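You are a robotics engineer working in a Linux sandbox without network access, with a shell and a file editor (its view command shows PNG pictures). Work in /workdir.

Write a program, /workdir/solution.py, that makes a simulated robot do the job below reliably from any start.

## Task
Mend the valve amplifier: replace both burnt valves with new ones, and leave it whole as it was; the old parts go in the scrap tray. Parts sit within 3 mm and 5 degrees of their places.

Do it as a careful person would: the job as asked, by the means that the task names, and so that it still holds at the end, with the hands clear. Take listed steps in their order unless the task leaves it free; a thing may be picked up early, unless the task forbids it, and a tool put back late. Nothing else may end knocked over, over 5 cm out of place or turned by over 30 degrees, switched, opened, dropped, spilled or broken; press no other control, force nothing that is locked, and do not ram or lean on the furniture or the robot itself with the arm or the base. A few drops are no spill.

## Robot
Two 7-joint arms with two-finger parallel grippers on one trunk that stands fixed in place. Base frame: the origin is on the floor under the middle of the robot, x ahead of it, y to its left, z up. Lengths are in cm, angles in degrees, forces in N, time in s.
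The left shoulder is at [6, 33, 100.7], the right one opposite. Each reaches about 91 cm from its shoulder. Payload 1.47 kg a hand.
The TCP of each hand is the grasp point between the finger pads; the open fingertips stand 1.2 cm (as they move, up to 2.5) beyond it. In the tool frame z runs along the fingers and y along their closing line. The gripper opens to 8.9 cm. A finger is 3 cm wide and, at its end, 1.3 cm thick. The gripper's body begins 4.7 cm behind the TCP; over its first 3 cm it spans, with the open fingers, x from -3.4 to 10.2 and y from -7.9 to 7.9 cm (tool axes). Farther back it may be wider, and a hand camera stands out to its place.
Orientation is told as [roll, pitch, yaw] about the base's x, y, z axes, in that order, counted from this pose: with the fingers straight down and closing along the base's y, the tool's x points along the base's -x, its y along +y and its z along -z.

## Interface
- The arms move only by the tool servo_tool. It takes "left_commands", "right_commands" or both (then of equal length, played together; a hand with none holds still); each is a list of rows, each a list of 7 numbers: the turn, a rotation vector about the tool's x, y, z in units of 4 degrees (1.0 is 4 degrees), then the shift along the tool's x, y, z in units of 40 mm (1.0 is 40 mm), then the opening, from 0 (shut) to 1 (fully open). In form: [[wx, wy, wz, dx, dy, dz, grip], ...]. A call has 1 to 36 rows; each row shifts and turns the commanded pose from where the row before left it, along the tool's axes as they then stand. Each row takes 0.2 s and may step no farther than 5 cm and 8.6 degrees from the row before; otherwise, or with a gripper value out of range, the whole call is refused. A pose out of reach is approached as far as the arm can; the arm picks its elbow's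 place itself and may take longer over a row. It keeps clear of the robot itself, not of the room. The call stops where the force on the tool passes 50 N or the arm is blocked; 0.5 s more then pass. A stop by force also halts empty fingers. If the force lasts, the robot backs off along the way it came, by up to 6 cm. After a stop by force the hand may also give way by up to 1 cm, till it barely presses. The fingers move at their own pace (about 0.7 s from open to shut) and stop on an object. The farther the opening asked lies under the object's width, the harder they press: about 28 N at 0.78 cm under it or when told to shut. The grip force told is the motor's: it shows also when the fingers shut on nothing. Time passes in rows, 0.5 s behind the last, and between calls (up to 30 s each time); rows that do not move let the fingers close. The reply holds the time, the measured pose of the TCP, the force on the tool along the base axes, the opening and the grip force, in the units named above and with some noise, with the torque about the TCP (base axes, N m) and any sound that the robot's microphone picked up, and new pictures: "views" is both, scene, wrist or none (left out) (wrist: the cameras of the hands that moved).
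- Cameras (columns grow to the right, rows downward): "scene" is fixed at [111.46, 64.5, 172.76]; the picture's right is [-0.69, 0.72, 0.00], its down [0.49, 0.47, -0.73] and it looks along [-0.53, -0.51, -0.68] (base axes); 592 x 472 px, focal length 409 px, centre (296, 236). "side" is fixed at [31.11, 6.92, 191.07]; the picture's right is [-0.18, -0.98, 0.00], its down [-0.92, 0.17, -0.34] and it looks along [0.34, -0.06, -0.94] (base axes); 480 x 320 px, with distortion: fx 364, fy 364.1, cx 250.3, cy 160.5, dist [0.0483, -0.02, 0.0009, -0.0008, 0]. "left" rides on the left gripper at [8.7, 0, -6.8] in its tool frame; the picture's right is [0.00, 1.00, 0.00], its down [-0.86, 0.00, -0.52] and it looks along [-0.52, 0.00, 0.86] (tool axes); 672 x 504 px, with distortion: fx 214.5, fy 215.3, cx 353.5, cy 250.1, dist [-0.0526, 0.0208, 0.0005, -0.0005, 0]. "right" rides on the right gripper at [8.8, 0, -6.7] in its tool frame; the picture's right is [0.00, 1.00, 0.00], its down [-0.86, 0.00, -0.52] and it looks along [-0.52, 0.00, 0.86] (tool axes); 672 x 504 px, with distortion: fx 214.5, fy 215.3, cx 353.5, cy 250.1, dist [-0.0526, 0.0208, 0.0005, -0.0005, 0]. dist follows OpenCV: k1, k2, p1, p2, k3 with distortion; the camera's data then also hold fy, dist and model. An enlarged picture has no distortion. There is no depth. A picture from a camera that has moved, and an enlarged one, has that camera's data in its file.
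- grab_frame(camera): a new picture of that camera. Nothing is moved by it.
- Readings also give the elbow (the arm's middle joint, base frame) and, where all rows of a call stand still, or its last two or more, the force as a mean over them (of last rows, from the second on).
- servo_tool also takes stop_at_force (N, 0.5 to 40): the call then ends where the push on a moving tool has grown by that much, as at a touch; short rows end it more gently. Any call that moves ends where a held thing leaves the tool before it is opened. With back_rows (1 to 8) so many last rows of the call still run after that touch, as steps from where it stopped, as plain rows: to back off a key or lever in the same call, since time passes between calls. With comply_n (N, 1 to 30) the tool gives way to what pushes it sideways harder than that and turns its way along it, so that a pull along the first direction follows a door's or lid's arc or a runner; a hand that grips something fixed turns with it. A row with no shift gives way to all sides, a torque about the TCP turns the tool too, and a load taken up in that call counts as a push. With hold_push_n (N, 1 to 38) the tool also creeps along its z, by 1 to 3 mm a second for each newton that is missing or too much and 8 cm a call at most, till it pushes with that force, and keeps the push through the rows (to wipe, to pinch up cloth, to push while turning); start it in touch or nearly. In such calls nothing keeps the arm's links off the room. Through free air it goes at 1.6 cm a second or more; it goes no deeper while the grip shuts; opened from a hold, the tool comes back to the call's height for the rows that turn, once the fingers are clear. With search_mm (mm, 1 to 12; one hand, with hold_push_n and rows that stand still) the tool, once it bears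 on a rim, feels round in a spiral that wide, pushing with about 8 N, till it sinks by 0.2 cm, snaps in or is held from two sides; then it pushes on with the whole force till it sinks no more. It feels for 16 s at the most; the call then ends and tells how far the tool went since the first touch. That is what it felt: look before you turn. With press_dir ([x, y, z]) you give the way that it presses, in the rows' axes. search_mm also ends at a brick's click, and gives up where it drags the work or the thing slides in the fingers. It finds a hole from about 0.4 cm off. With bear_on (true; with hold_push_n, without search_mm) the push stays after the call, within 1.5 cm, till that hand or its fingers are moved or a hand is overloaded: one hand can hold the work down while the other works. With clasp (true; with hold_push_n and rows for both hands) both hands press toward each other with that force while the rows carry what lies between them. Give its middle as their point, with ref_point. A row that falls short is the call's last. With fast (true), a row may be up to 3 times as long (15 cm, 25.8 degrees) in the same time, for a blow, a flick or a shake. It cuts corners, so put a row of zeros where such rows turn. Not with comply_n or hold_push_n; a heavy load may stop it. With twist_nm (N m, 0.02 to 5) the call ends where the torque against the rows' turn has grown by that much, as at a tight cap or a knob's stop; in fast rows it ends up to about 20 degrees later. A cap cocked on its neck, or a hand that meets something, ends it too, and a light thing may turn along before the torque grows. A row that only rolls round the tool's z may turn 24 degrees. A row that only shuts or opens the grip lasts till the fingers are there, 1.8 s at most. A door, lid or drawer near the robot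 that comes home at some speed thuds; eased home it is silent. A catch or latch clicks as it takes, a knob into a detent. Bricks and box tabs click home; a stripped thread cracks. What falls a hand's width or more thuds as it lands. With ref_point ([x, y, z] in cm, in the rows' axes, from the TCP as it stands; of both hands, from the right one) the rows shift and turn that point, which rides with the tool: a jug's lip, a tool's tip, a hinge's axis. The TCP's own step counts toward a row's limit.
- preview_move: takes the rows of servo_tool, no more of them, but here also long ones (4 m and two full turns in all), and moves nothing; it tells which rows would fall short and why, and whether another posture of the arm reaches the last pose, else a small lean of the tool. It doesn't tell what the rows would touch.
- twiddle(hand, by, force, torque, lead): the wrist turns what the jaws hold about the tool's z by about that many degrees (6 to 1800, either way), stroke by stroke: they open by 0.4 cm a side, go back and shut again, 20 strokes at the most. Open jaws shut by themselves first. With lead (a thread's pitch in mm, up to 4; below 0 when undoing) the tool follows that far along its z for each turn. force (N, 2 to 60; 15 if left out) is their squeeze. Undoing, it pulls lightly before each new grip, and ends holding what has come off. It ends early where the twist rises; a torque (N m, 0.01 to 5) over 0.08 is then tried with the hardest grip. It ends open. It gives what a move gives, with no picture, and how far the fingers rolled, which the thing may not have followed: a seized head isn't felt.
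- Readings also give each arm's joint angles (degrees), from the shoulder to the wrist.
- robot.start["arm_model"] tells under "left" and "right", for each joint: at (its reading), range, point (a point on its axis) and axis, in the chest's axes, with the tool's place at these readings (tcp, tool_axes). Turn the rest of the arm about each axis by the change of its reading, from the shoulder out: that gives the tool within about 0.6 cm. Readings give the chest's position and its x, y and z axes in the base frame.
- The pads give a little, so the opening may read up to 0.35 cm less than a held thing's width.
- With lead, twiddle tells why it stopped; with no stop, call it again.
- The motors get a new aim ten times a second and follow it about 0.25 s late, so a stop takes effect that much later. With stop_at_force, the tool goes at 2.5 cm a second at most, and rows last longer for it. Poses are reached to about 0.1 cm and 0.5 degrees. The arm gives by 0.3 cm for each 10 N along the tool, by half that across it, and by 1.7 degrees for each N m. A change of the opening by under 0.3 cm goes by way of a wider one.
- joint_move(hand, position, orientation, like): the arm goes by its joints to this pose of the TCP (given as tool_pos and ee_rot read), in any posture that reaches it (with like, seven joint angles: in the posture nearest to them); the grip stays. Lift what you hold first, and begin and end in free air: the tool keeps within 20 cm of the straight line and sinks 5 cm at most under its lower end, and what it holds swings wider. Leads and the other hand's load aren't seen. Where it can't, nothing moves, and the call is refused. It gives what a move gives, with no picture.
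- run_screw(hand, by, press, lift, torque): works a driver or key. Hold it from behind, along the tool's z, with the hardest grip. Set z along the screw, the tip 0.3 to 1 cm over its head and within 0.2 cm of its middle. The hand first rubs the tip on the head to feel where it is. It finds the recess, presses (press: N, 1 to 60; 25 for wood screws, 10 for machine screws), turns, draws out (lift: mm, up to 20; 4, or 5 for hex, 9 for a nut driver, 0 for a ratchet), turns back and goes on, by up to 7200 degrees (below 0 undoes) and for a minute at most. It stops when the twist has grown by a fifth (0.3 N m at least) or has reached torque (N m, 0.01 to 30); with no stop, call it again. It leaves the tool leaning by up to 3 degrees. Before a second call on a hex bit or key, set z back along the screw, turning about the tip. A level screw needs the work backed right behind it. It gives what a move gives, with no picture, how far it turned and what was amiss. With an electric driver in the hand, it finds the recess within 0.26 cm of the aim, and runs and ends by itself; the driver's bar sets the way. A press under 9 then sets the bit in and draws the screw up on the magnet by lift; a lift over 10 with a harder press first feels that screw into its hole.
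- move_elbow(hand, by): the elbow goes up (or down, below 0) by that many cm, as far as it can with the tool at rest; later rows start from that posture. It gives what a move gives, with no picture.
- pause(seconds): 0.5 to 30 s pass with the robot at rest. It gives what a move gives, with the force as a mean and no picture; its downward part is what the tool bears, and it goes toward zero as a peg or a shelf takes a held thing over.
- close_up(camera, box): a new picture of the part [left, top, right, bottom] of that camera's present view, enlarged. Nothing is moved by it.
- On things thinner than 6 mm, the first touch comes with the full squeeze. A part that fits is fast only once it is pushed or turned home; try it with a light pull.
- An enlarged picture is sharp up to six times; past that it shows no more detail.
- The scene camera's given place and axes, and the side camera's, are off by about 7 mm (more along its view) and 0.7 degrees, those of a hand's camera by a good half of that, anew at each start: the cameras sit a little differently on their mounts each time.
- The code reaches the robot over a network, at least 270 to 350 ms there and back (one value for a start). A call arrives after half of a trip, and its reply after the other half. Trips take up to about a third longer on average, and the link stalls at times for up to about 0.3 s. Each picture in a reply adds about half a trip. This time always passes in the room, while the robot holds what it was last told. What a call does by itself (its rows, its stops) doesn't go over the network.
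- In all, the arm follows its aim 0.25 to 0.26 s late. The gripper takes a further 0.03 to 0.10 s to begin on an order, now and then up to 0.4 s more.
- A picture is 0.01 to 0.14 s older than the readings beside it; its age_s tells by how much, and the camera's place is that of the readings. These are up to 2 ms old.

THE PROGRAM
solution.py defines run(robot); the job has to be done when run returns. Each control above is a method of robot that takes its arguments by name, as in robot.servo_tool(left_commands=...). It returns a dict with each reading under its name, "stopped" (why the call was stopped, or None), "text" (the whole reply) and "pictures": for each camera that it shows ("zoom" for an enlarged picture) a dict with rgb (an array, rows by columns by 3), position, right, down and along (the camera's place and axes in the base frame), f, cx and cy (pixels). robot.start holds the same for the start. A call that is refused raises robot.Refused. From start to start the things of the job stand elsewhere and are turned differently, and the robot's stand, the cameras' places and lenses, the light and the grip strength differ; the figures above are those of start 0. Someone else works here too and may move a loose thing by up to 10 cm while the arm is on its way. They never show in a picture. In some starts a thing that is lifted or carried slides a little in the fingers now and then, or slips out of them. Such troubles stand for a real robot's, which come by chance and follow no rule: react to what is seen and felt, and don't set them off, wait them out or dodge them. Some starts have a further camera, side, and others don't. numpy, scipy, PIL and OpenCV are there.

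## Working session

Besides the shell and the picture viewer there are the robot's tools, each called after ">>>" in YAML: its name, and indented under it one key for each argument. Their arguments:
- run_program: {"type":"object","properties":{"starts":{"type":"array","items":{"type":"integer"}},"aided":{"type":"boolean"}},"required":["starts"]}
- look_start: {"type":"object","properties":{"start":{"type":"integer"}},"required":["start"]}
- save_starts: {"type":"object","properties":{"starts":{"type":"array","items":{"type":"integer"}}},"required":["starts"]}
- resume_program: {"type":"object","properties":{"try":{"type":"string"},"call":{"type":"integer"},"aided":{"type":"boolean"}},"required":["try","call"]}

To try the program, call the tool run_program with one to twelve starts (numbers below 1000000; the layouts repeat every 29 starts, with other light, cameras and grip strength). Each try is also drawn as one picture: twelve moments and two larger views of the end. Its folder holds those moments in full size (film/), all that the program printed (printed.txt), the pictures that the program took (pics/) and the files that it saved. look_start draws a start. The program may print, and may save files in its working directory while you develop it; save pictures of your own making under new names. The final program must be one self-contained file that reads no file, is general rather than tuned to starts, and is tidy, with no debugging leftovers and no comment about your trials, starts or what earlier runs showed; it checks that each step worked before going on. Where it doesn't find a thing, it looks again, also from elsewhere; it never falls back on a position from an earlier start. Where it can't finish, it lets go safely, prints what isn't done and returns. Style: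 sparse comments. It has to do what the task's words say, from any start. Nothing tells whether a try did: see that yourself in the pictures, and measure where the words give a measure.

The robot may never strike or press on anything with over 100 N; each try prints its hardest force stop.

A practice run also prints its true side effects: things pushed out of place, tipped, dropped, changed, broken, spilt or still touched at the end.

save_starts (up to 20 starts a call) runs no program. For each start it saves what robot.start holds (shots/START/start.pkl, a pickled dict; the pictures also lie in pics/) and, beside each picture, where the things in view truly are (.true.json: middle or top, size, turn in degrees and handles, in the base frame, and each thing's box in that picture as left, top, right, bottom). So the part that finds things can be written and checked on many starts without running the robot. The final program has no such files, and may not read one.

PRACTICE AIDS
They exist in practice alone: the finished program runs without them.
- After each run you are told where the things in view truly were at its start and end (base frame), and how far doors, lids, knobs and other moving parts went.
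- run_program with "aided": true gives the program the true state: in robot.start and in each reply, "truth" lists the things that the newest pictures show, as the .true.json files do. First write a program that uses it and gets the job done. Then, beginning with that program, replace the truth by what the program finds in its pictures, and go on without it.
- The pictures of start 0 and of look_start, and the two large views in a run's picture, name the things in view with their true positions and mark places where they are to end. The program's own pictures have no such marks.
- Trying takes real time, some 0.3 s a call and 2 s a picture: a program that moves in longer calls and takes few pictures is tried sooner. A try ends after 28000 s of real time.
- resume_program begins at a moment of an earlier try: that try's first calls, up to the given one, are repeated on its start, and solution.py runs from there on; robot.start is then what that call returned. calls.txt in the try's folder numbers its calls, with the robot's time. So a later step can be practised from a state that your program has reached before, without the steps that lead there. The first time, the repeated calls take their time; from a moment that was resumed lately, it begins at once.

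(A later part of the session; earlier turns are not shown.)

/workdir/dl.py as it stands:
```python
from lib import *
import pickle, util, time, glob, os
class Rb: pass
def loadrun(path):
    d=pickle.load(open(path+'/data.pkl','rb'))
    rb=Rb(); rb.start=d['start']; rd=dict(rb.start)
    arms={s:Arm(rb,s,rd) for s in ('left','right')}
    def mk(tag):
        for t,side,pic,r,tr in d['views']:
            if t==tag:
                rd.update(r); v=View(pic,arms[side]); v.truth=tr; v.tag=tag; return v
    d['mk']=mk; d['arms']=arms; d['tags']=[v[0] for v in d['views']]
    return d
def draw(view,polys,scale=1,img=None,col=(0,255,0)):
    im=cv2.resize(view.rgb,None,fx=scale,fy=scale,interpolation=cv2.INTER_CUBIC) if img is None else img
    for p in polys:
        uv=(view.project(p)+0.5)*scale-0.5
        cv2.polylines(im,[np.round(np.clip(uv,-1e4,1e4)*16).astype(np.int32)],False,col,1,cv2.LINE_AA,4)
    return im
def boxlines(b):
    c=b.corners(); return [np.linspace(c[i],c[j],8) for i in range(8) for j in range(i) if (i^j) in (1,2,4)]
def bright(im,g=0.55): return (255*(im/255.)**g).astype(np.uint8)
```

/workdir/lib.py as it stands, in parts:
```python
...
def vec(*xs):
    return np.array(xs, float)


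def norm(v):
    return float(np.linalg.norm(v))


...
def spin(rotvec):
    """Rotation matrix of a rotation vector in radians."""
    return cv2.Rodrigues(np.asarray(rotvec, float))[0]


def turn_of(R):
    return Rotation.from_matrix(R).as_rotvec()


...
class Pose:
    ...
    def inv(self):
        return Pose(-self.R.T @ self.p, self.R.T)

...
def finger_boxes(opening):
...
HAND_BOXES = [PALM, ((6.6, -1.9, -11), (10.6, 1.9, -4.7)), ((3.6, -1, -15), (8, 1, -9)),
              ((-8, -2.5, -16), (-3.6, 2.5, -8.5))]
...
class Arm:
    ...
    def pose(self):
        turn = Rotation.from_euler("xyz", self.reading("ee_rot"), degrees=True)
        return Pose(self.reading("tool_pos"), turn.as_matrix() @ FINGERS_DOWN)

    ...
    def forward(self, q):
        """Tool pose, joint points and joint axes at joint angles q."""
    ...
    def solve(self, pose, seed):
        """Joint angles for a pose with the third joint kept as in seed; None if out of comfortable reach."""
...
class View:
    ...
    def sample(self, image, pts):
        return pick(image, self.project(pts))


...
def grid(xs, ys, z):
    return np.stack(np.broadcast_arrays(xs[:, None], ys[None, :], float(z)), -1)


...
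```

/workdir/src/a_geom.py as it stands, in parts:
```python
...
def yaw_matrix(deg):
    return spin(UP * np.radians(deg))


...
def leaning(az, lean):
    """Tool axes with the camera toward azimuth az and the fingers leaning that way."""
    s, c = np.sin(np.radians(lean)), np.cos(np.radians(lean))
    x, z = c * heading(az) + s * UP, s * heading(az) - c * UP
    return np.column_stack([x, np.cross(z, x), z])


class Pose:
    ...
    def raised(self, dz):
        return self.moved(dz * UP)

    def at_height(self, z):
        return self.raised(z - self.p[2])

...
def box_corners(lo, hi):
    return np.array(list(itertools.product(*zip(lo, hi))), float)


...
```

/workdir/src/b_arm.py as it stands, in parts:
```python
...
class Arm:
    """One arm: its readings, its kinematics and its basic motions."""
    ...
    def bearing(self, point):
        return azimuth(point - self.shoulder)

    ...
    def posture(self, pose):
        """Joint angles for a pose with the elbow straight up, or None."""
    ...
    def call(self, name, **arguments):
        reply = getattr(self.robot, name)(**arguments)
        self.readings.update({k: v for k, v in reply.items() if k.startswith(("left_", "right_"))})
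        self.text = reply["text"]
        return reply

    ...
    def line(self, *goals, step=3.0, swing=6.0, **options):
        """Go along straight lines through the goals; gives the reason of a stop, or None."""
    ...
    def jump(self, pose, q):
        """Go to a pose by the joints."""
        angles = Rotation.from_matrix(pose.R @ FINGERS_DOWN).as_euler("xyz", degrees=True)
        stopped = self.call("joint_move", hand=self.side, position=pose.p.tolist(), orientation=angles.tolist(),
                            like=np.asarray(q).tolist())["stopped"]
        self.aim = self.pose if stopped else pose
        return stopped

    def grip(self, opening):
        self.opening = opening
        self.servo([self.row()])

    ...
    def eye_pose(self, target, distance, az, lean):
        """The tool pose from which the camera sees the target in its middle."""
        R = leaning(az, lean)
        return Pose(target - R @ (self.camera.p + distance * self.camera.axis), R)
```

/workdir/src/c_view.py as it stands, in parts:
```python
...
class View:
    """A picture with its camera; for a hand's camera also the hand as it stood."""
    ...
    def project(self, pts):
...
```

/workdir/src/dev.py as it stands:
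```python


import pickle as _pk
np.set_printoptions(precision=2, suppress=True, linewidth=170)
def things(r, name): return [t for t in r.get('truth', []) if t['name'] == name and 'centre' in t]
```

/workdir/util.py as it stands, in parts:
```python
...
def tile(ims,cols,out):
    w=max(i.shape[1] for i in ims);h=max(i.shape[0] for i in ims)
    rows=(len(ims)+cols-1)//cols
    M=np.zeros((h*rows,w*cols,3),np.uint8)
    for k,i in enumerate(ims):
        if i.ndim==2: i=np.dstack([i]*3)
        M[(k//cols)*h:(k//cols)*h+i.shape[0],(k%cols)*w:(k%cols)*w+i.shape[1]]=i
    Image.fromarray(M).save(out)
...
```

View /workdir/v/m1.png

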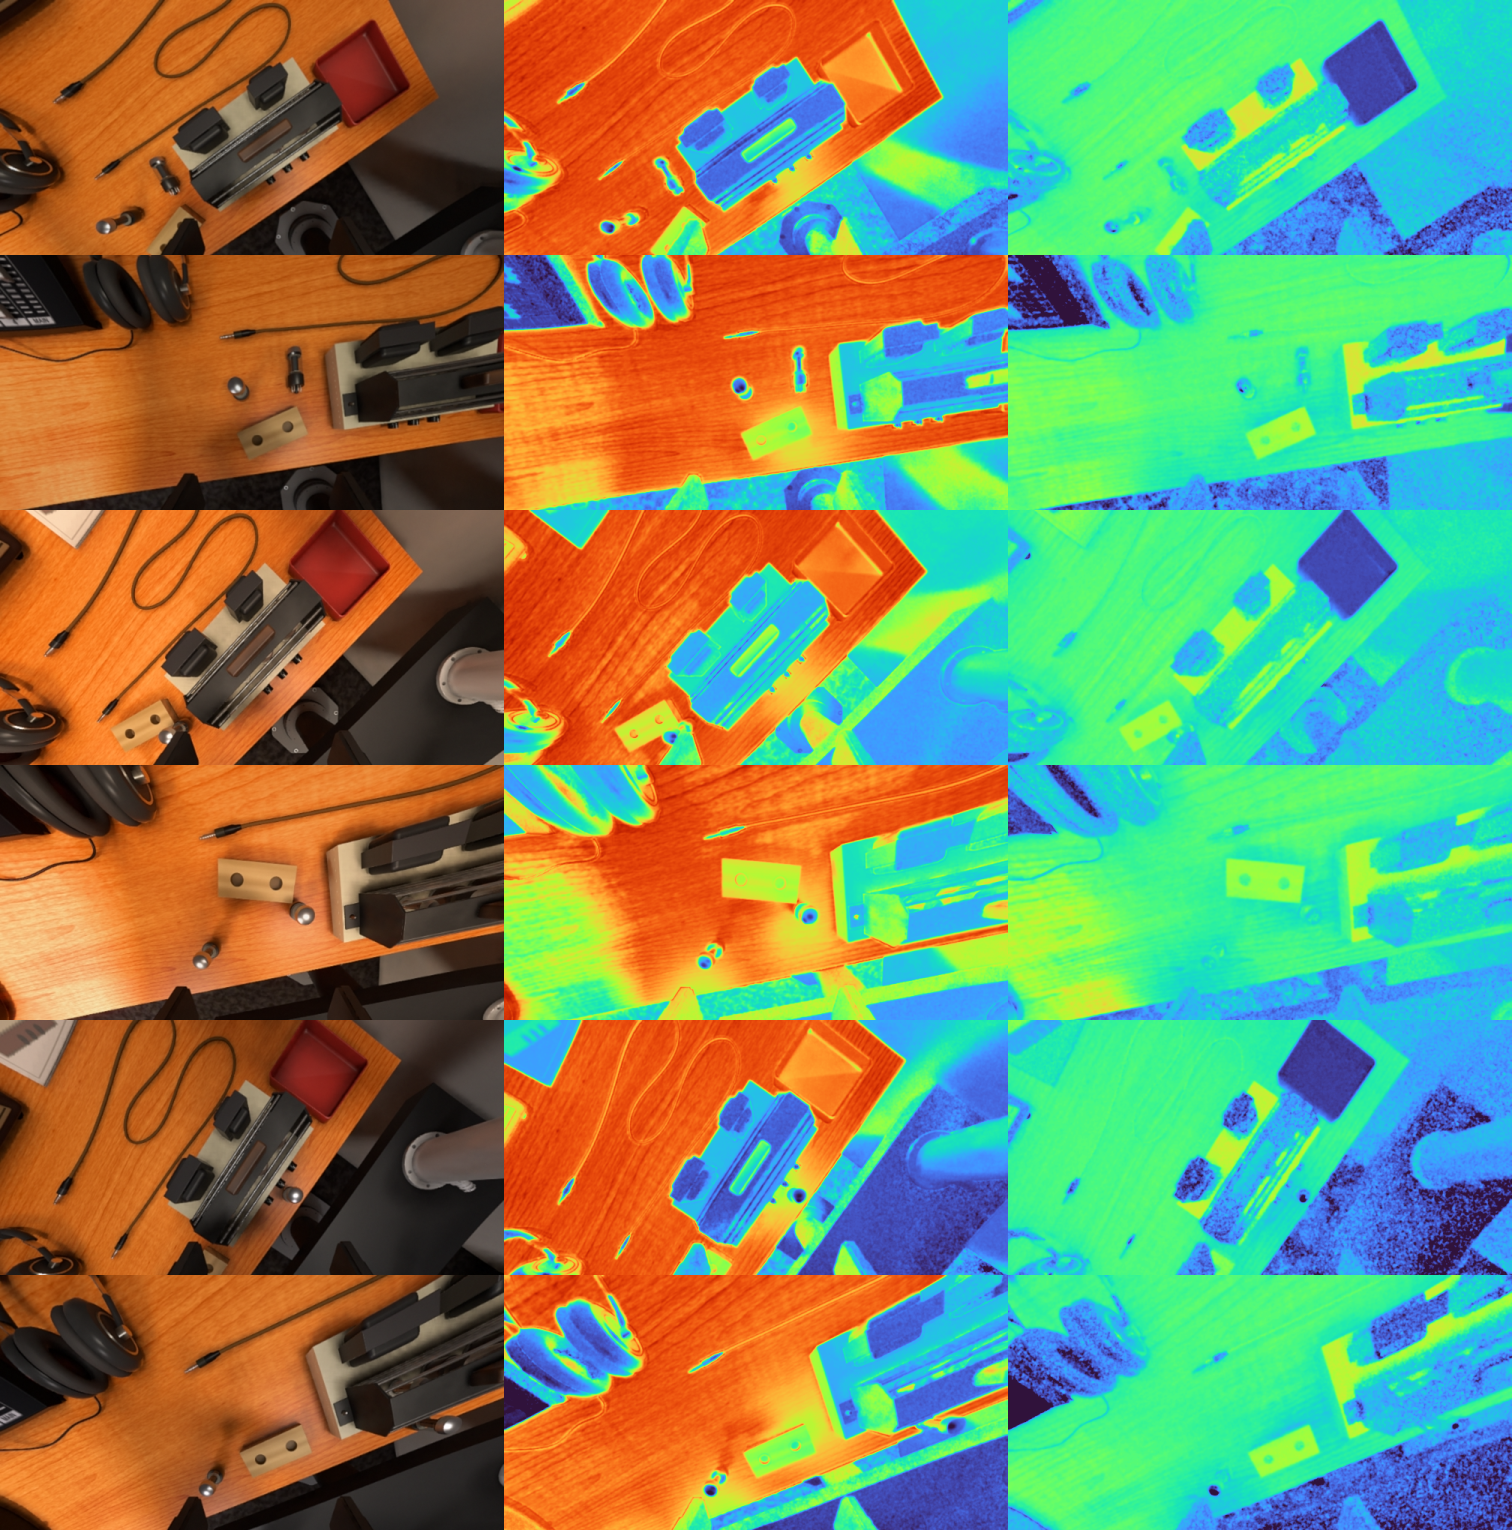

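```bash
cd /workdir && cat > t4.py <<'E'
from dl import *
def tints(rgb):
    r,g,b=np.moveaxis(cv2.GaussianBlur(rgb.astype(np.float32),(0,0),0.7),-1,0)
    return (r-b)/(r+8),(g-b)/(np.abs(r-b)+8)
def grain(view, pts):
    sat,hue=tints(view.rgb)
    wood=((sat>0.45)&(hue>0.22)&(hue<0.52)).astype(np.uint8)*view.free
    level=np.log(view.sample(view.rgb.astype(np.float32).sum(-1),pts)+10)
    fine=cv2.GaussianBlur(level,(0,0),0.8)-cv2.GaussianBlur(level,(0,0),3)
    ray=pts-view.pose.p
    good=(view.sample(wood,pts)>0)&(np.abs(fine)<0.08)&(np.linalg.norm(ray,axis=-1)<1.6*np.abs(ray[...,2]))
    good=cv2.erode(good.astype(np.uint8),np.ones((9,9)))
    return fine*good,good
def calibrate(arm,views,centre,desk=75.,verbose=True):
    cell=0.125; half=16
    xs,ys=centre[0]+np.arange(-18,30,cell),centre[1]+np.arange(-40,76,cell)
    x=np.zeros(7)
    for reach in (13,3):
        maps=[grain(v,grid(xs,ys,desk+x[6])) for v in views]
        rows=[]
        m=half+reach
        for (a,(fa,ga)),(b,(fb,gb)) in itertools.combinations(enumerate(maps),2):
            both=cv2.blur((ga*gb).astype(np.float32),(2*half+1,)*2)
            for i,j in itertools.product(range(m,len(xs)-m,24),range(m,len(ys)-m,24)):
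                if both[i,j]<0.8: continue
                fit=cv2.matchTemplate(fb[i-m:i+m+1,j-m:j+m+1],fa[i-half:i+half+1,j-half:j+half+1],cv2.TM_CCOEFF_NORMED)
                k,l=np.unravel_index(fit.argmax(),fit.shape)
                if fit[k,l]<0.6 or min(k,l)==0 or max(k,l)==2*reach: continue
                f=fit[k-1:k+2,l-1:l+2].astype(float)
                g=vec(f[2,1]-f[0,1],f[1,2]-f[1,0])/2
                cross=(f[2,2]+f[0,0]-f[2,0]-f[0,2])/4
                H=-np.array([[f[2,1]+f[0,1]-2*f[1,1],cross],[cross,f[1,2]+f[1,0]-2*f[1,1]]])
                if np.linalg.eigvalsh(H)[0]<0.01: continue
                d=vec(k-reach,l-reach)+np.linalg.solve(H,g)
                p=vec(xs[i],ys[j],desk+x[6])
                rows.append((a,b,views[a].pose.inv()(p),views[b].pose.inv()(p+cell*vec(*d,0)),np.linalg.cholesky(H).T,fit[k,l]))
        ia,ib,ra,rb,W,q=map(np.array,zip(*rows))
        P=np.array([v.told.p for v in views]); Rs=np.array([v.told.R for v in views])
        def hit(x,index,rays):
            o=P[index]+Rs[index]@x[:3]; d=np.einsum('nij,nj->ni',Rs[index],rays@spin(x[3:6]).T)
            return (o+d*((desk+x[6]-o[:,2:])/d[:,2:]))[:,:2]
        def residual(x):
            return np.r_[np.einsum('nij,nj->ni',W,hit(x,ia,ra)-hit(x,ib,rb)).ravel()/0.02,x/[.4,.4,.4,.01,.01,.01,1]]
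        for sc in (8,1): 
            sol=least_squares(residual,x,loss='cauchy',f_scale=sc,x_scale=[1,1,1,.03,.03,.03,1]); x=sol.x
        arm.mount=Pose(x[:3],spin(x[3:6]))
        for v in views: v.pose=v.told*arm.mount
        r=residual(x)[:-7]
        sd=np.sqrt(np.diag(np.linalg.inv(sol.jac.T@sol.jac)))
        if verbose: print(len(rows),'q',np.median(q).round(2),'inl',(np.abs(r)<1.5).mean().round(2),'med',np.median(np.abs(r)).round(2),'t',x[:3],'r',np.degrees(x[3:6]),'z',x[6].round(3),'sd',sd[[0,1,2,6]].round(3)*10)
    return x
if __name__=='__main__':
  for s in [0,1,7,23]:
    for tags in (['L1','L2','L2b','L3','L4','L4b','L5'],['L1','L2b','L3','L4b','L5'],['L3','L4','L2']):
        d=loadrun(f'runs/011_start{s}'); t=time.time()
        vs=[d['mk'](t) for t in tags]
        print(s,len(tags)); calibrate(d['arms']['left'],vs,d['A']); 
    print(round(time.time()-t,1),'s')
E
python3 t4.py
```

```text
0 7
948 q 0.93 inl 1.0 med 0.2 t [-0.09  0.14  0.39] r [-0.14 -0.11  0.37] z -0.069 sd [0.04 0.07 0.08 0.07]
859 q 0.95 inl 1.0 med 0.2 t [-0.1   0.14  0.4 ] r [-0.14 -0.1   0.37] z -0.071 sd [0.04 0.07 0.08 0.08]
0 5
591 q 0.93 inl 1.0 med 0.17 t [-0.11  0.11  0.39] r [-0.19 -0.09  0.37] z -0.067 sd [0.04 0.08 0.1  0.1 ]
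559 q 0.95 inl 1.0 med 0.16 t [-0.11  0.11  0.39] r [-0.19 -0.09  0.37] z -0.07 sd [0.04 0.08 0.1  0.1 ]
0 3
110 q 0.94 inl 1.0 med 0.13 t [-0.11  0.22  0.08] r [-0.13 -0.1   0.28] z 0.132 sd [0.29 0.55 3.24 1.84]
88 q 0.95 inl 1.0 med 0.12 t [-0.13  0.24 -0.01] r [-0.13 -0.09  0.27] z 0.201 sd [0.31 0.61 3.46 1.98]
1.4 s
1 7
1021 q 0.92 inl 1.0 med 0.23 t [-0.25 -0.04 -0.01] r [ 0.56 -0.42  0.21] z -0.014 sd [0.04 0.07 0.08 0.08]
1069 q 0.95 inl 1.0 med 0.22 t [-0.25 -0.04 -0.01] r [ 0.57 -0.42  0.21] z -0.012 sd [0.04 0.06 0.07 0.07]
1 5
652 q 0.92 inl 1.0 med 0.21 t [-0.25 -0.04 -0.01] r [ 0.56 -0.41  0.21] z -0.016 sd [0.05 0.08 0.1  0.1 ]
701 q 0.95 inl 1.0 med 0.19 t [-0.25 -0.04 -0.01] r [ 0.56 -0.41  0.21] z -0.014 sd [0.04 0.07 0.09 0.09]
1 3
95 q 0.92 inl 1.0 med 0.15 t [-0.2  -0.09  0.25] r [ 0.59 -0.45  0.28] z -0.204 sd [0.33 0.91 4.99 2.84]
100 q 0.95 inl 1.0 med 0.11 t [-0.21 -0.1   0.35] r [ 0.59 -0.44  0.23] z -0.244 sd [0.26 0.79 4.27 2.49]
1.5 s
7 7
840 q 0.92 inl 0.98 med 0.36 t [0.17 0.08 0.87] r [0.08 0.13 0.09] z -0.101 sd [0.06 0.1  0.1  0.11]
723 q 0.94 inl 0.99 med 0.36 t [0.17 0.07 0.88] r [0.07 0.13 0.1 ] z -0.116 sd [0.05 0.09 0.1  0.1 ]
7 5
449 q 0.92 inl 1.0 med 0.33 t [0.16 0.03 0.91] r [0.04 0.13 0.11] z -0.157 sd [0.06 0.12 0.12 0.12]
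415 q 0.94 inl 1.0 med 0.3 t [0.16 0.02 0.91] r [0.02 0.14 0.11] z -0.155 sd [0.06 0.11 0.12 0.11]
7 3
119 q 0.92 inl 1.0 med 0.18 t [0.17 0.37 0.2 ] r [0.09 0.13 0.09] z 0.536 sd [0.23 1.83 4.97 4.17]
105 q 0.95 inl 1.0 med 0.16 t [0.17 0.38 0.21] r [0.12 0.12 0.1 ] z 0.531 sd [0.23 1.88 5.1  4.28]
2.0 s
23 7
969 q 0.91 inl 0.98 med 0.36 t [-0.27 -0.07  0.21] r [0.31 0.09 0.02] z -0.079 sd [0.05 0.09 0.12 0.14]
846 q 0.93 inl 0.98 med 0.39 t [-0.28 -0.08  0.2 ] r [0.29 0.09 0.02] z -0.066 sd [0.06 0.09 0.13 0.15]
23 5
517 q 0.91 inl 1.0 med 0.32 t [-0.28 -0.08  0.22] r [0.28 0.11 0.04] z -0.092 sd [0.06 0.11 0.14 0.15]
484 q 0.95 inl 1.0 med 0.32 t [-0.28 -0.09  0.21] r [0.26 0.11 0.04] z -0.079 sd [0.06 0.11 0.13 0.15]
23 3
132 q 0.9 inl 1.0 med 0.14 t [-0.27  0.07 -0.08] r [0.39 0.07 0.07] z 0.124 sd [0.19 1.34 3.68 3.07]
103 q 0.92 inl 1.0 med 0.14 t [-0.27  0.04  0.01] r [0.4  0.07 0.07] z 0.054 sd [0.2  1.31 3.55 2.96]
1.6 s
```

```bash
cd /workdir && cat > t5.py <<'E'
import t4
from t4 import *
src=open('t4.py').read()
src=src.replace("    return x\nif","    return x,ia,ib,ra,rb,W,P,Rs\nif").split("if __name__")[0]
exec(src)
for s in [0,1,7,23]:
    d=loadrun(f'runs/011_start{s}')
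    vs=[d['mk'](t) for t in ['L1','L2','L2b','L3','L4','L4b','L5']]
    print(s,'cam in tool spread',np.ptp([(v.tool.inv()*v.told).p for v in vs],axis=0).round(3), vs[0].focal,vs[0].centre,vs[0].dist)
    x,ia,ib,ra,rb,W,P,Rs=calibrate(d['arms']['left'],vs,d['A'],verbose=False)
    for name,free in [('base',[]),('f',[0]),('f,asp',[0,1]),('c',[2,3]),('k1',[4]),('f,k1',[0,4]),('all',[0,1,2,3,4]),('perview',None)]:
        n=42 if free is None else len(free)
        def hit(x,index,rays):
            e=np.zeros(5); 
            if free is not None: e[free]=x[7:]
            u=rays[:,:2]/rays[:,2:]; u=u*(1+e[0])*[1,1+e[1]]+e[2:4]; u=u*(1+e[4]*(u*u).sum(1,keepdims=True)); rays=np.c_[u,np.ones(len(u))]
            o=P[index]+Rs[index]@x[:3]; dd=np.einsum('nij,nj->ni',Rs[index],rays@spin(x[3:6]).T)
            if free is None:
                pv=x[7:].reshape(7,6)[index]; o=o+pv[:,:3]; dd=dd+np.cross(pv[:,3:]/30,dd)
            return (o+dd*((75+x[6]-o[:,2:])/dd[:,2:]))[:,:2]
        def res(x): return np.r_[np.einsum('nij,nj->ni',W,hit(x,ia,ra)-hit(x,ib,rb)).ravel()/0.02,x[:7]/[.4,.4,.4,.01,.01,.01,1],x[7:]/0.1]
        sol=least_squares(res,np.r_[x,np.zeros(n)],loss='cauchy',x_scale='jac'); y=sol.x
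        print('  ',name,'med',np.median(np.abs(res(y)[:2*len(ia)])).round(3),y[:3],np.degrees(y[3:6]),'z',y[6].round(3),(y[7:]*100) if free is not None else np.abs(y[7:]).max())
E
python3 t5.py
```

```text
0 cam in tool spread [0.16 0.27 0.03] [214.5 215.3] [353.  249.6] [-0.05  0.02  0.   -0.    0.  ]
   base med 0.196 [-0.1   0.14  0.4 ] [-0.14 -0.1   0.37] z -0.071 []
   f med 0.195 [-0.1   0.15  0.43] [-0.13 -0.1   0.37] z -0.064 [0.13]
   f,asp med 0.194 [-0.1   0.16  0.44] [-0.12 -0.1   0.37] z -0.065 [ 0.15 -0.02]
   c med 0.186 [-0.08  0.17  0.4 ] [-0.15 -0.1   0.37] z -0.079 [-0.06 -0.1 ]
   k1 med 0.192 [-0.1   0.14  0.4 ] [-0.15 -0.1   0.37] z -0.069 [0.03]
   f,k1 med 0.194 [-0.1   0.15  0.45] [-0.13 -0.1   0.37] z -0.061 [0.14 0.04]
   all med 0.183 [-0.08  0.21  0.43] [-0.16 -0.1   0.37] z -0.068 [ 0.1   0.04 -0.06 -0.21  0.03]
   perview med 0.099 [-0.11  0.15  0.35] [-0.17 -0.1   0.32] z -0.028 0.03634533740046471
1 cam in tool spread [0.22 0.23 0.12] [214.5 215.3] [353.  249.6] [-0.05  0.02  0.   -0.    0.  ]
   base med 0.218 [-0.25 -0.04 -0.01] [ 0.57 -0.42  0.21] z -0.012 []
   f med 0.185 [-0.24 -0.08 -0.14] [ 0.51 -0.43  0.21] z -0.034 [-0.43]
   f,asp med 0.185 [-0.24 -0.08 -0.14] [ 0.51 -0.43  0.21] z -0.034 [-0.43  0.  ]
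   c med 0.214 [-0.23 -0.05 -0.  ] [ 0.57 -0.42  0.21] z -0.018 [-0.06  0.01]
   k1 med 0.218 [-0.25 -0.04 -0.01] [ 0.57 -0.42  0.21] z -0.011 [0.]
   f,k1 med 0.185 [-0.24 -0.08 -0.14] [ 0.51 -0.43  0.21] z -0.034 [-0.43 -0.  ]
   all med 0.179 [-0.23 -0.12 -0.1 ] [ 0.54 -0.43  0.21] z -0.037 [-0.34 -0.04 -0.03  0.14 -0.  ]
   perview med 0.09 [-0.23 -0.05  0.  ] [ 0.54 -0.42  0.17] z -0.027 0.052511582945326894
7 cam in tool spread [0.15 0.11 0.07] [214.5 215.3] [353.  249.6] [-0.05  0.02  0.   -0.    0.  ]
   base med 0.363 [0.17 0.07 0.88] [0.07 0.13 0.1 ] z -0.116 []
   f med 0.337 [0.17 0.13 1.02] [0.17 0.13 0.11] z -0.103 [0.47]
   f,asp med 0.333 [0.17 0.12 1.  ] [0.15 0.13 0.11] z -0.104 [ 0.41 -0.03]
   c med 0.329 [0.17 0.13 0.86] [0.04 0.13 0.11] z -0.113 [-0.   -0.24]
   k1 med 0.362 [0.17 0.07 0.88] [0.07 0.13 0.1 ] z -0.115 [0.01]
   f,k1 med 0.336 [0.17 0.13 1.02] [0.17 0.13 0.11] z -0.103 [ 0.47 -0.01]
   all med 0.331 [0.17 0.19 0.93] [0.09 0.13 0.11] z -0.114 [ 0.2   0.08 -0.01 -0.35 -0.02]
   perview med 0.1 [0.13 0.07 0.82] [0.07 0.16 0.1 ] z -0.058 0.04975528978444601
23 cam in tool spread [0.2  0.2  0.08] [214.5 215.3] [353.  249.6] [-0.05  0.02  0.   -0.    0.  ]
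   base med 0.395 [-0.28 -0.08  0.2 ] [0.29 0.09 0.02] z -0.066 []
   f med 0.395 [-0.28 -0.1   0.14] [0.26 0.09 0.02] z -0.073 [-0.21]
   f,asp med 0.383 [-0.28 -0.19 -0.09] [0.11 0.08 0.01] z -0.06 [-0.83 -0.15]
   c med 0.345 [-0.19 -0.05  0.21] [0.31 0.12 0.02] z -0.095 [-0.31 -0.08]
   k1 med 0.397 [-0.28 -0.08  0.2 ] [0.29 0.09 0.02] z -0.067 [-0.01]
   f,k1 med 0.395 [-0.28 -0.1   0.14] [0.26 0.09 0.02] z -0.073 [-0.21 -0.  ]
   all med 0.317 [-0.19 -0.21  0.03] [0.2  0.1  0.01] z -0.093 [-0.45 -0.21 -0.29  0.16 -0.08]
   perview med 0.103 [-0.3  -0.01  0.12] [0.33 0.12 0.05] z -0.009 0.05217888488243554
```

```bash
cd /workdir && cat > t6.py <<'E'
from dl import *
np.set_printoptions(precision=3)
for s in [0,23]:
    d=loadrun(f'runs/011_start{s}')
    print('start',d['arms']['left'].camera.p)
    for t,side,pic,r,tr in d['views'][1:]:
        v=d['mk'](t); c=v.tool.inv()*v.told
        print(t,'tool',v.tool.p,'cam',v.told.p,'rel',c.p,np.degrees(turn_of(d['arms']['left'].camera.R.T@c.R)),pic.get('age_s'))
print(pic.keys())
E
python3 t6.py; head -12 runs/011_start0/calls.txt | cut -c1-200
```

```text
start [ 8.58 -0.05 -6.69]
L1 tool [ 49.88   2.48 101.03] cam [ 54.04  -0.38 110.76] rel [ 8.687 -0.005 -6.685] [0.13  0.131 0.006] 0.047
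L1z tool [ 49.88   2.48 101.03] cam [ 54.05  -0.35 110.77] rel [ 8.684 -0.036 -6.698] [ 0.13   0.152 -0.028] 0.032
L2 tool [49.97  3.15 99.97] cam [ 45.37  -4.2  106.61] rel [ 8.658 -0.13  -6.655] [ 0.004  0.079 -0.131] 0.032
L2z tool [49.97  3.15 99.97] cam [ 45.37  -4.2  106.61] rel [ 8.658 -0.13  -6.655] [ 0.004  0.085 -0.15 ] 0.031
L2b tool [60.13 22.3  99.95] cam [ 62.02  30.67 106.58] rel [ 8.557  0.082 -6.66 ] [0.079 0.021 0.166] 0.043
L2bz tool [60.13 22.3  99.95] cam [ 62.03  30.67 106.58] rel [ 8.559  0.092 -6.66 ] [0.078 0.019 0.184] 0.032
L3 tool [ 50.64  26.13 100.09] cam [ 55.67  25.26 109.8 ] rel [ 8.718  0.076 -6.659] [0.057 0.116 0.023] 0.051
L4 tool [54.23 42.5  99.93] cam [ 52.95  50.97 106.61] rel [ 8.566  0.052 -6.68 ] [0.071 0.107 0.136] 0.027
L4b tool [54.9  27.37 99.93] cam [ 54.36  18.71 106.6 ] rel [ 8.664 -0.114 -6.685] [ 0.132  0.072 -0.071] 0.032
L5 tool [ 52.76  53.47 100.07] cam [ 57.42  55.37 109.76] rel [ 8.642  0.139 -6.672] [ 0.133 -0.013  0.126] 0.045
start [ 8.6   0.04 -6.68]
L1 tool [ 30.2   -2.08 101.12] cam [ 33.08  -6.16 110.86] rel [ 8.63  -0.063 -6.732] [0.109 0.051 0.017] 0.027
L1z tool [ 30.2   -2.08 101.12] cam [ 33.08  -6.16 110.86] rel [ 8.63  -0.063 -6.732] [0.101 0.044 0.037] 0.042
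L2 tool [27.57  0.36 99.96] cam [ 20.95  -5.03 106.64] rel [ 8.537 -0.046 -6.68 ] [-0.026  0.037 -0.134] 0.041
L2z tool [27.57  0.36 99.96] cam [ 20.95  -5.03 106.63] rel [ 8.537 -0.046 -6.67 ] [-0.027  0.046 -0.155] 0.023
L2b tool [42.94 16.15 99.96] cam [ 47.23  23.73 106.67] rel [ 8.698  0.059 -6.725] [0.061 0.034 0.148] 0.031
L2bz tool [42.94 16.15 99.96] cam [ 47.24  23.72 106.68] rel [ 8.694  0.072 -6.735] [0.062 0.026 0.174] 0.036
L3 tool [36.56 18.74 99.55] cam [ 43.33  15.66 107.66] rel [ 8.733 -0.093 -6.695] [ 0.089  0.137 -0.046] 0.029
L4 tool [36.11 37.53 99.96] cam [ 36.43  46.23 106.63] rel [ 8.67   0.111 -6.716] [0.04  0.036 0.194] 0.037
L4b tool [33.95 22.67 99.99] cam [ 32.55  14.17 106.7 ] rel [ 8.637 -0.074 -6.68 ] [ 0.063  0.069 -0.126] 0.035
L5 tool [38.41 51.64 99.59] cam [ 44.79  55.34 107.66] rel [ 8.676 -0.016 -6.652] [0.02  0.019 0.125] 0.031
dict_keys(['position', 'right', 'down', 'along', 'f', 'cx', 'cy', 'fy', 'dist', 'model', 'age_s', 'rgb'])
1 2.3 s joint_move
2 2.6 s grab_frame
3 6.5 s joint_move
4 6.8 s grab_frame
5 7.3 s close_up
6 10.2 s joint_move
7 10.6 s grab_frame
8 11.1 s close_up
9 15.7 s joint_move
10 16.0 s grab_frame
11 16.5 s close_up
12 19.5 s joint_move
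```

```bash
cd /workdir && cat > src/e2.py <<'E'
def run(robot):
    np.set_printoptions(precision=3)
    rd=dict(robot.start); L,R=Arm(robot,'left',rd),Arm(robot,'right',rd)
    c=things(robot.start,'valve cage')[0]['centre']; A=vec(c[0]+3.2,c[1],75)
    out={'A':A,'views':[],'start':robot.start}
    def snap(arm,tag):
        r=arm.call('grab_frame',camera=arm.side)
        out['views'].append((tag,arm.side,r['pictures'][arm.side],dict(rd),r['truth'])); return r
    def zoom(arm,pts,tag):
        oc=arm.call; keep={}
        def cc(n,**k):
            keep['r']=oc(n,**k); return keep['r']
        arm.call=cc; arm.zoom(pts); arm.call=oc
        out['views'].append((tag,arm.side,keep['r']['pictures']['zoom'],dict(rd),keep['r'].get('truth')))
    def go(arm,P):
        q=arm.posture(P)
        if q is None: print('unreachable',P.p); return False
        s=arm.jump(P,q)
        if s or 'leant' in arm.text: print(s,arm.text[-200:])
        return True
    def survey(arm,off,d,daz,lean,tag,z=0,pts=None):
        T=A+vec(*off,z); b=arm.bearing(T)
        if not go(arm,arm.eye_pose(T,d,b+daz,lean)): return
        p0=arm.pose; arm.call('pause',seconds=0.5); p1=arm.pose
        r=snap(arm,tag); c=p1.inv()*View(r['pictures'][arm.side]).pose
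        print(tag,p1.p-p0.p,'rel',c.p,np.degrees(turn_of(arm.camera.R.T@c.R)))
        if pts is not None: zoom(arm,pts,tag+'z')
        return r
    go(R,Pose([38,-26,112],leaning(90,0)))
    print(L.camera.p)
    sc=View(robot.start['pictures']['scene']); sc=View(robot.start['pictures']['scene'])
    R0=np.column_stack([-sc.pose.R[:,2],sc.pose.R[:,0],sc.pose.R[:,1]])
    if np.linalg.det(R0)<0: R0[:,1]*=-1
    def scene(tag):
        uv=sc.project(L.pose([0,0,-8])); w,h=sc.size[0]/4.5,sc.size[1]/4.5
        r=L.call('close_up',camera='scene',box=[int(uv[0]-w),int(uv[1]-h),int(uv[0]+w),int(uv[1]+h)])
        out['views'].append((tag,'left',r['pictures']['zoom'],dict(rd),None))
    P=Pose([62,30,112],R0); go(L,P)
    for o in (8.9,4.6,2.9,0): L.grip(o); L.call('pause',seconds=0.5); scene(f'H{o}'); snap(L,f'F{o}')
    L.grip(4.6); L.line(Pose(P.p,R0@yaw_matrix(90))); scene('Hs'); L.line(P); L.grip(8.9)
    amp=A+box_corners((-9,-14,0),(8,14,17))
    r=survey(L,(-9,4),36,0,25,'L1'); print(list(r.keys()))
    survey(L,(-4,14),37,-100,0,'L2'); survey(L,(-2,14),37,100,0,'L2b'); survey(L,(-8,28),35,0,25,'L3'); survey(L,(-4,40),37,-100,0,'L4b'); survey(L,(-6,56),35,0,25,'L5')
    # cage
    Rc=leaning(-90,15); G=Pose([A[0]-3.2,A[1],92.9],Rc)
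    cage=lambda p:p+box_corners((-3.4,-13.2,0),(3.4,13.2,11.5))
    go(L,G.raised(8)); L.grip(4.0); L.call('pause',seconds=0.5); snap(L,'C0'); zoom(L,cage(vec(A[0]-3.2,A[1],80.45)),'C0z')
    L.line(G); L.grip(0); snap(L,'C1'); L.line(G.raised(10),step=1.5); print(L.width,L.text[-100:]); snap(L,'C2')
    K=Pose([A[0]-4,A[1]+58,92.9-5.45],Rc); L.line(K.at_height(102.9),K.raised(1)); print(L.line(K.raised(-1),stop_at_force=6),L.pose.p); L.grip(4.0); snap(L,'C3'); L.line(K.raised(8)); L.call('pause',seconds=0.5);snap(L,'C4'); L.line(K.raised(14))
    cp=vec(A[0]-4,A[1]+58,75)
    survey(L,(-4,58),24,0,25,'K1',z=12,pts=cage(cp)); survey(L,(-4,58),30,0,60,'K2',z=6,pts=cage(cp)); survey(L,(-4,58),30,90,0,'K3',z=6,pts=cage(cp)); survey(L,(-4,58),30,0,-15,'K4',z=6,pts=cage(cp))
    amp=A+box_corners((-9,-14,0),(8,14,12))
    survey(L,(-2,0),28,0,25,'A1',z=6,pts=amp); survey(L,(-2,0),30,20,65,'A2',z=6,pts=amp); survey(L,(-2,0),30,-60,55,'A3',z=6,pts=amp); survey(L,(-2,0),30,120,0,'A4',z=6,pts=amp)
    _pk.dump(out,open('data.pkl','wb'))
E
cat src/a_geom.py src/b_arm.py src/c_view.py src/dev.py src/e2.py > solution.py
```

```text
(no output)
```

>>> run_program:
  starts: [7]
  aided: true

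```text
start 7: the program ran to its end; ended at 121 s after 83 calls; force stops 0; side effects: none; picture: runs/012_start7/film.png
truly, at the start (base frame, cm): valve cage middle [41.6, -2.0, 86.2], turned -90.0 degrees; small valve middle [41.6, 6.1, 83.0], turned -90.0 degrees; small valve middle [41.6, 1.4, 83.0], turned -90.0 degrees; power valve middle [40.5, 35.5, 79.5], turned 157.0 degrees; power valve middle [43.9, 18.1, 79.5], turned 137.0 degrees; burnt valve middle [41.6, -4.0, 83.9], turned -90.0 degrees; burnt valve middle [41.6, -9.5, 83.9], turned -90.0 degrees; scrap tray top [43.0, -26.5, 75.4], turned -90.0 degrees; valve amplifier middle [44.8, -2.0, 80.8], turned -90.0 degrees; valve amplifier treble knob middle [36.5, -8.2, 77.6], turned to 150.0 degrees (shut 0.0, open 300.0); valve amplifier bass knob middle [36.5, -4.1, 77.6], turned to 150.0 degrees (shut 0.0, open 300.0); valve amplifier gain knob middle [36.5, 0.1, 77.6], turned to 150.0 degrees (shut 0.0, open 300.0); scrap tray middle [43.0, -26.5, 76.5], turned -90.0 degrees; valve holder middle [50.2, 24.1, 76.3], turned -108.0 degrees; instrument cord middle [67.5, -2.6, 75.3]; straight instrument plug middle [59.0, 28.3, 75.6], turned 0.0 degrees
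truly, at the end (base frame, cm): valve cage middle [40.9, 56.1, 80.7], turned -90.0 degrees; small valve middle [41.6, 6.1, 83.0], turned -90.0 degrees; small valve middle [41.6, 1.4, 83.0], turned -90.0 degrees; power valve middle [40.5, 35.5, 79.5], turned 157.0 degrees; power valve middle [43.9, 18.1, 79.5], turned 137.0 degrees; burnt valve middle [41.6, -4.0, 83.9], turned -90.0 degrees; burnt valve middle [41.6, -9.5, 83.9], turned -90.0 degrees; scrap tray top [43.0, -26.5, 75.4], turned -90.0 degrees; valve amplifier middle [44.8, -2.0, 80.8], turned -90.0 degrees; valve amplifier gain knob middle [36.5, 0.1, 77.6], turned to 150.0 degrees (shut 0.0, open 300.0); valve amplifier bass knob middle [36.5, -4.1, 77.6], turned to 150.0 degrees (shut 0.0, open 300.0); valve amplifier treble knob middle [36.5, -8.2, 77.6], turned to 150.0 degrees (shut 0.0, open 300.0); valve holder middle [50.2, 24.1, 76.3], turned -108.0 degrees; instrument cord middle [67.5, -2.6, 75.3]; straight instrument plug middle [59.0, 28.3, 75.6], turned 0.0 degrees; scrap tray middle [43.0, -26.5, 76.5], turned -90.0 degrees
truly, parts that move: valve amplifier treble knob turns from 0 (shut) to 300 (open) degrees: 150 at the start, 150 to 150 on the way, 150 at the end; valve amplifier bass knob turns from 0 (shut) to 300 (open) degrees: 150 at the start, 150 to 150 on the way, 150 at the end; valve amplifier gain knob turns from 0 (shut) to 300 (open) degrees: 150 at the start, 150 to 150 on the way, 150 at the end; amplifier volume knob turns from 0 (shut) to 300 (open) degrees: 0 at the start, 0 to 0 on the way, 0 at the end; amplifier bass knob turns from 0 (shut) to 300 (open) degrees: 150 at the start, 150 to 150 on the way, 150 at the end; amplifier treble knob turns from 0 (shut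) to 300 (open) degrees: 150 at the start, 150 to 150 on the way, 150 at the end; microphone turns from 0 (shut) to 35 (open) degrees: 0 at the start, 0 to 0 on the way, 0 at the end; amplifier power button slides from 0 (shut) to 2 (open) mm: -0 at the start, -0 to -0 on the way, -0 at the end
[ 8.722  0.007 -6.705]
L1 [ 0.03  0.01 -0.01] rel [ 8.578  0.021 -6.717] [-0.002  0.149  0.115]
['stopped', 'text', 'taken', 'truth', 'pictures']
L2 [0. 0. 0.] rel [ 8.679  0.024 -6.72 ] [0.071 0.049 0.058]
L2b [ 0.   -0.02  0.  ] rel [ 8.659 -0.079 -6.71 ] [-0.042  0.09   0.069]
L3 [0.02 0.   0.01] rel [ 8.575  0.018 -6.725] [-0.035  0.172  0.014]
L4b [-0.02  0.   -0.01] rel [ 8.635  0.07  -6.685] [0.093 0.08  0.074]
L5 [ 0.02  0.   -0.03] rel [ 8.575 -0.032 -6.736] [0.018 0.104 0.023]
1.41 chest position: [0.01, -0.0, 100.71]
chest axes: [[1.0, 0.0, 0.0], [0.0, 1.0, 0.0], [0.0, 0.0, 1.0]]
stopped in row 1 (left hand): the force on the tool changed by as much as was asked; the commanded pose now lies on the row's line, as far along as the tool got [40.85 56.   87.3 ]
K1 [ 0.    0.   -0.01] rel [ 8.609 -0.059 -6.755] [-0.076  0.111  0.024]
unreachable [29.954 48.78  96.371]
K3 [ 0.01 -0.02  0.  ] rel [ 8.72  -0.059 -6.715] [-0.075 -0.04  -0.004]
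K4 [-0.05  0.   -0.01] rel [ 8.614 -0.065 -6.693] [0.014 0.028 0.048]
A1 [ 0.04  0.02 -0.01] rel [ 8.538  0.033 -6.762] [0.071 0.168 0.087]
unreachable [29.659  3.689 95.177]
A3 [-0.01 -0.02  0.  ] rel [ 8.619  0.056 -6.745] [ 0.102  0.093 -0.02 ]
A4 [0.01 0.02 0.01] rel [ 8.657 -0.059 -6.7  ] [-0.006  0.086  0.034]
```

```bash
cd /workdir && cat > t7.py <<'E'
from t4 import *
d=loadrun('runs/012_start7'); L=d['arms']['left']
tags=['L1','L2','L2b','L3','L4b','L5']
for mode in ('told','tool'):
    L.mount=Pose([0,0,0]); vs=[d['mk'](t) for t in tags]
    if mode=='tool':
        for v in vs: v.told=v.pose=v.tool*L.camera
    print(mode); calibrate(L,vs,d['A'])
print('world-frame differences told - tool*camera, and FK - reading')
np.set_printoptions(precision=3)
for t in d['tags']:
    if t[0] in 'LKAC' and t[-1]!='z' and t not in('C0','C4x'):
        v=d['mk'](t); f=L.forward(L.joints)[0]
        e=v.tool*L.camera; e2=f*L.camera
        print(t,v.told.p-e.p,np.degrees(turn_of(v.told.R@e.R.T)),'| fk',f.p-v.tool.p,np.degrees(turn_of(f.R@v.tool.R.T)))
E
python3 t7.py
```

```text
told
582 q 0.92 inl 1.0 med 0.3 t [0.14 0.07 0.82] r [0.08 0.15 0.09] z -0.05 sd [0.05 0.09 0.1  0.09]
521 q 0.95 inl 1.0 med 0.27 t [0.14 0.07 0.82] r [0.08 0.15 0.09] z -0.053 sd [0.05 0.08 0.1  0.09]
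tool
578 q 0.92 inl 0.95 med 0.32 t [0.11 0.11 0.79] r [-0.01  0.28  0.1 ] z 0.059 sd [0.06 0.1  0.11 0.1 ]
524 q 0.94 inl 0.96 med 0.31 t [0.11 0.1  0.78] r [-0.02  0.29  0.11] z 0.064 sd [0.05 0.09 0.1  0.1 ]
world-frame differences told - tool*camera, and FK - reading
L1 [-0.104  0.088 -0.05 ] [-0.11   0.117 -0.099] | fk [-0.013  0.026 -0.031] [ 0.06   0.098 -0.071]
L2 [0.015 0.043 0.016] [-0.006  0.101 -0.024] | fk [ 0.016 -0.008 -0.055] [ 0.082  0.051 -0.074]
L2b [-0.102 -0.03   0.005] [-0.078 -0.092 -0.013] | fk [ 0.004 -0.008  0.052] [-0.023 -0.076 -0.068]
L3 [-0.141  0.021 -0.044] [-0.16   0.073  0.005] | fk [ 0.012 -0.018  0.01 ] [0.018 0.008 0.022]
L4b [-0.061  0.089 -0.019] [-0.089  0.11  -0.022] | fk [ 0.022 -0.012  0.024] [-0.026  0.003 -0.016]
L5 [-0.144 -0.046 -0.034] [-0.08  -0.072 -0.011] | fk [ 0.022 -0.036 -0.04 ] [ 0.001  0.013 -0.055]
C1 [-0.079  0.084 -0.002] [-0.101  0.123  0.003] | fk [-0.024  0.041 -0.038] [ 0.024  0.118 -0.006]
C2 [-0.079  0.114 -0.052] [-0.122  0.134 -0.008] | fk [-0.     0.022  0.001] [-0.006  0.022  0.027]
C3 [-0.049  0.089 -0.094] [-0.047  0.152 -0.014] | fk [ 0.006 -0.083 -0.066] [-0.044  0.097 -0.101]
C4 [-0.07   0.094  0.018] [-0.116  0.053 -0.015] | fk [-0.001 -0.001  0.003] [-0.044 -0.014 -0.017]
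K1 [-0.139 -0.013 -0.003] [-0.136  0.001 -0.012] | fk [0.038 0.032 0.03 ] [-0.054 -0.014  0.069]
K3 [-0.054 -0.037  0.01 ] [-0.083 -0.011 -0.017] | fk [ 0.007 -0.04  -0.05 ] [-0.124  0.057 -0.053]
K4 [-0.128  0.     0.017] [-0.037 -0.042 -0.013] | fk [-0.028  0.069  0.051] [ 0.056 -0.07   0.001]
A1 [-0.156  0.112 -0.025] [-0.177  0.07  -0.068] | fk [0.025 0.006 0.036] [-0.097 -0.006 -0.036]
A3 [-0.027  0.101 -0.061] [-0.078  0.115 -0.019] | fk [-0.004 -0.04   0.032] [-0.022 -0.009 -0.031]
A4 [-0.079 -0.048 -0.005] [-0.028 -0.087  0.016] | fk [ 0.007  0.005 -0.032] [ 0.075 -0.062 -0.075]
```

```bash
cd /workdir && cat > t8.py <<'E'
from dl import *
d=loadrun('runs/012_start7'); L=d['arms']['left']
ims=[]
for t in ['H8.9','H4.6','H2.9','H0','Hs']:
    v=d['mk'](t); v.pose=v.told
    tool=L.pose
    # rectify on the tool plane
    a=np.arange(-13,13,0.04); z=np.arange(-20,4,0.04)
    Z,Aa=np.meshgrid(z,a,indexing='ij')
    pts=np.stack([0*Aa,Aa,Z],-1) if t!='Hs' else np.stack([Aa,0*Aa,Z],-1)
    im=bright(v.sample(v.rgb,tool(pts)),0.5)
    k=1 if t!='Hs' else 0
    for lo,hi in finger_boxes(L.width)+HAND_BOXES:
        cv2.rectangle(im,(int((lo[k]+13)/.04),int((lo[2]+20)/.04)),(int((hi[k]+13)/.04),int((hi[2]+20)/.04)),(0,255,0),1)
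    cv2.drawMarker(im,(325,500),(255,255,0),0,10)
    ims.append(im); print(t,L.width,v.size)
util.tile(ims,3,'v/m1.png')
E
python3 t8.py
```

```text
H8.9 8.89 (592, 472)
H4.6 4.55 (592, 472)
H2.9 2.83 (592, 472)
H0 0.0 (592, 472)
Hs 4.54 (592, 472)
```

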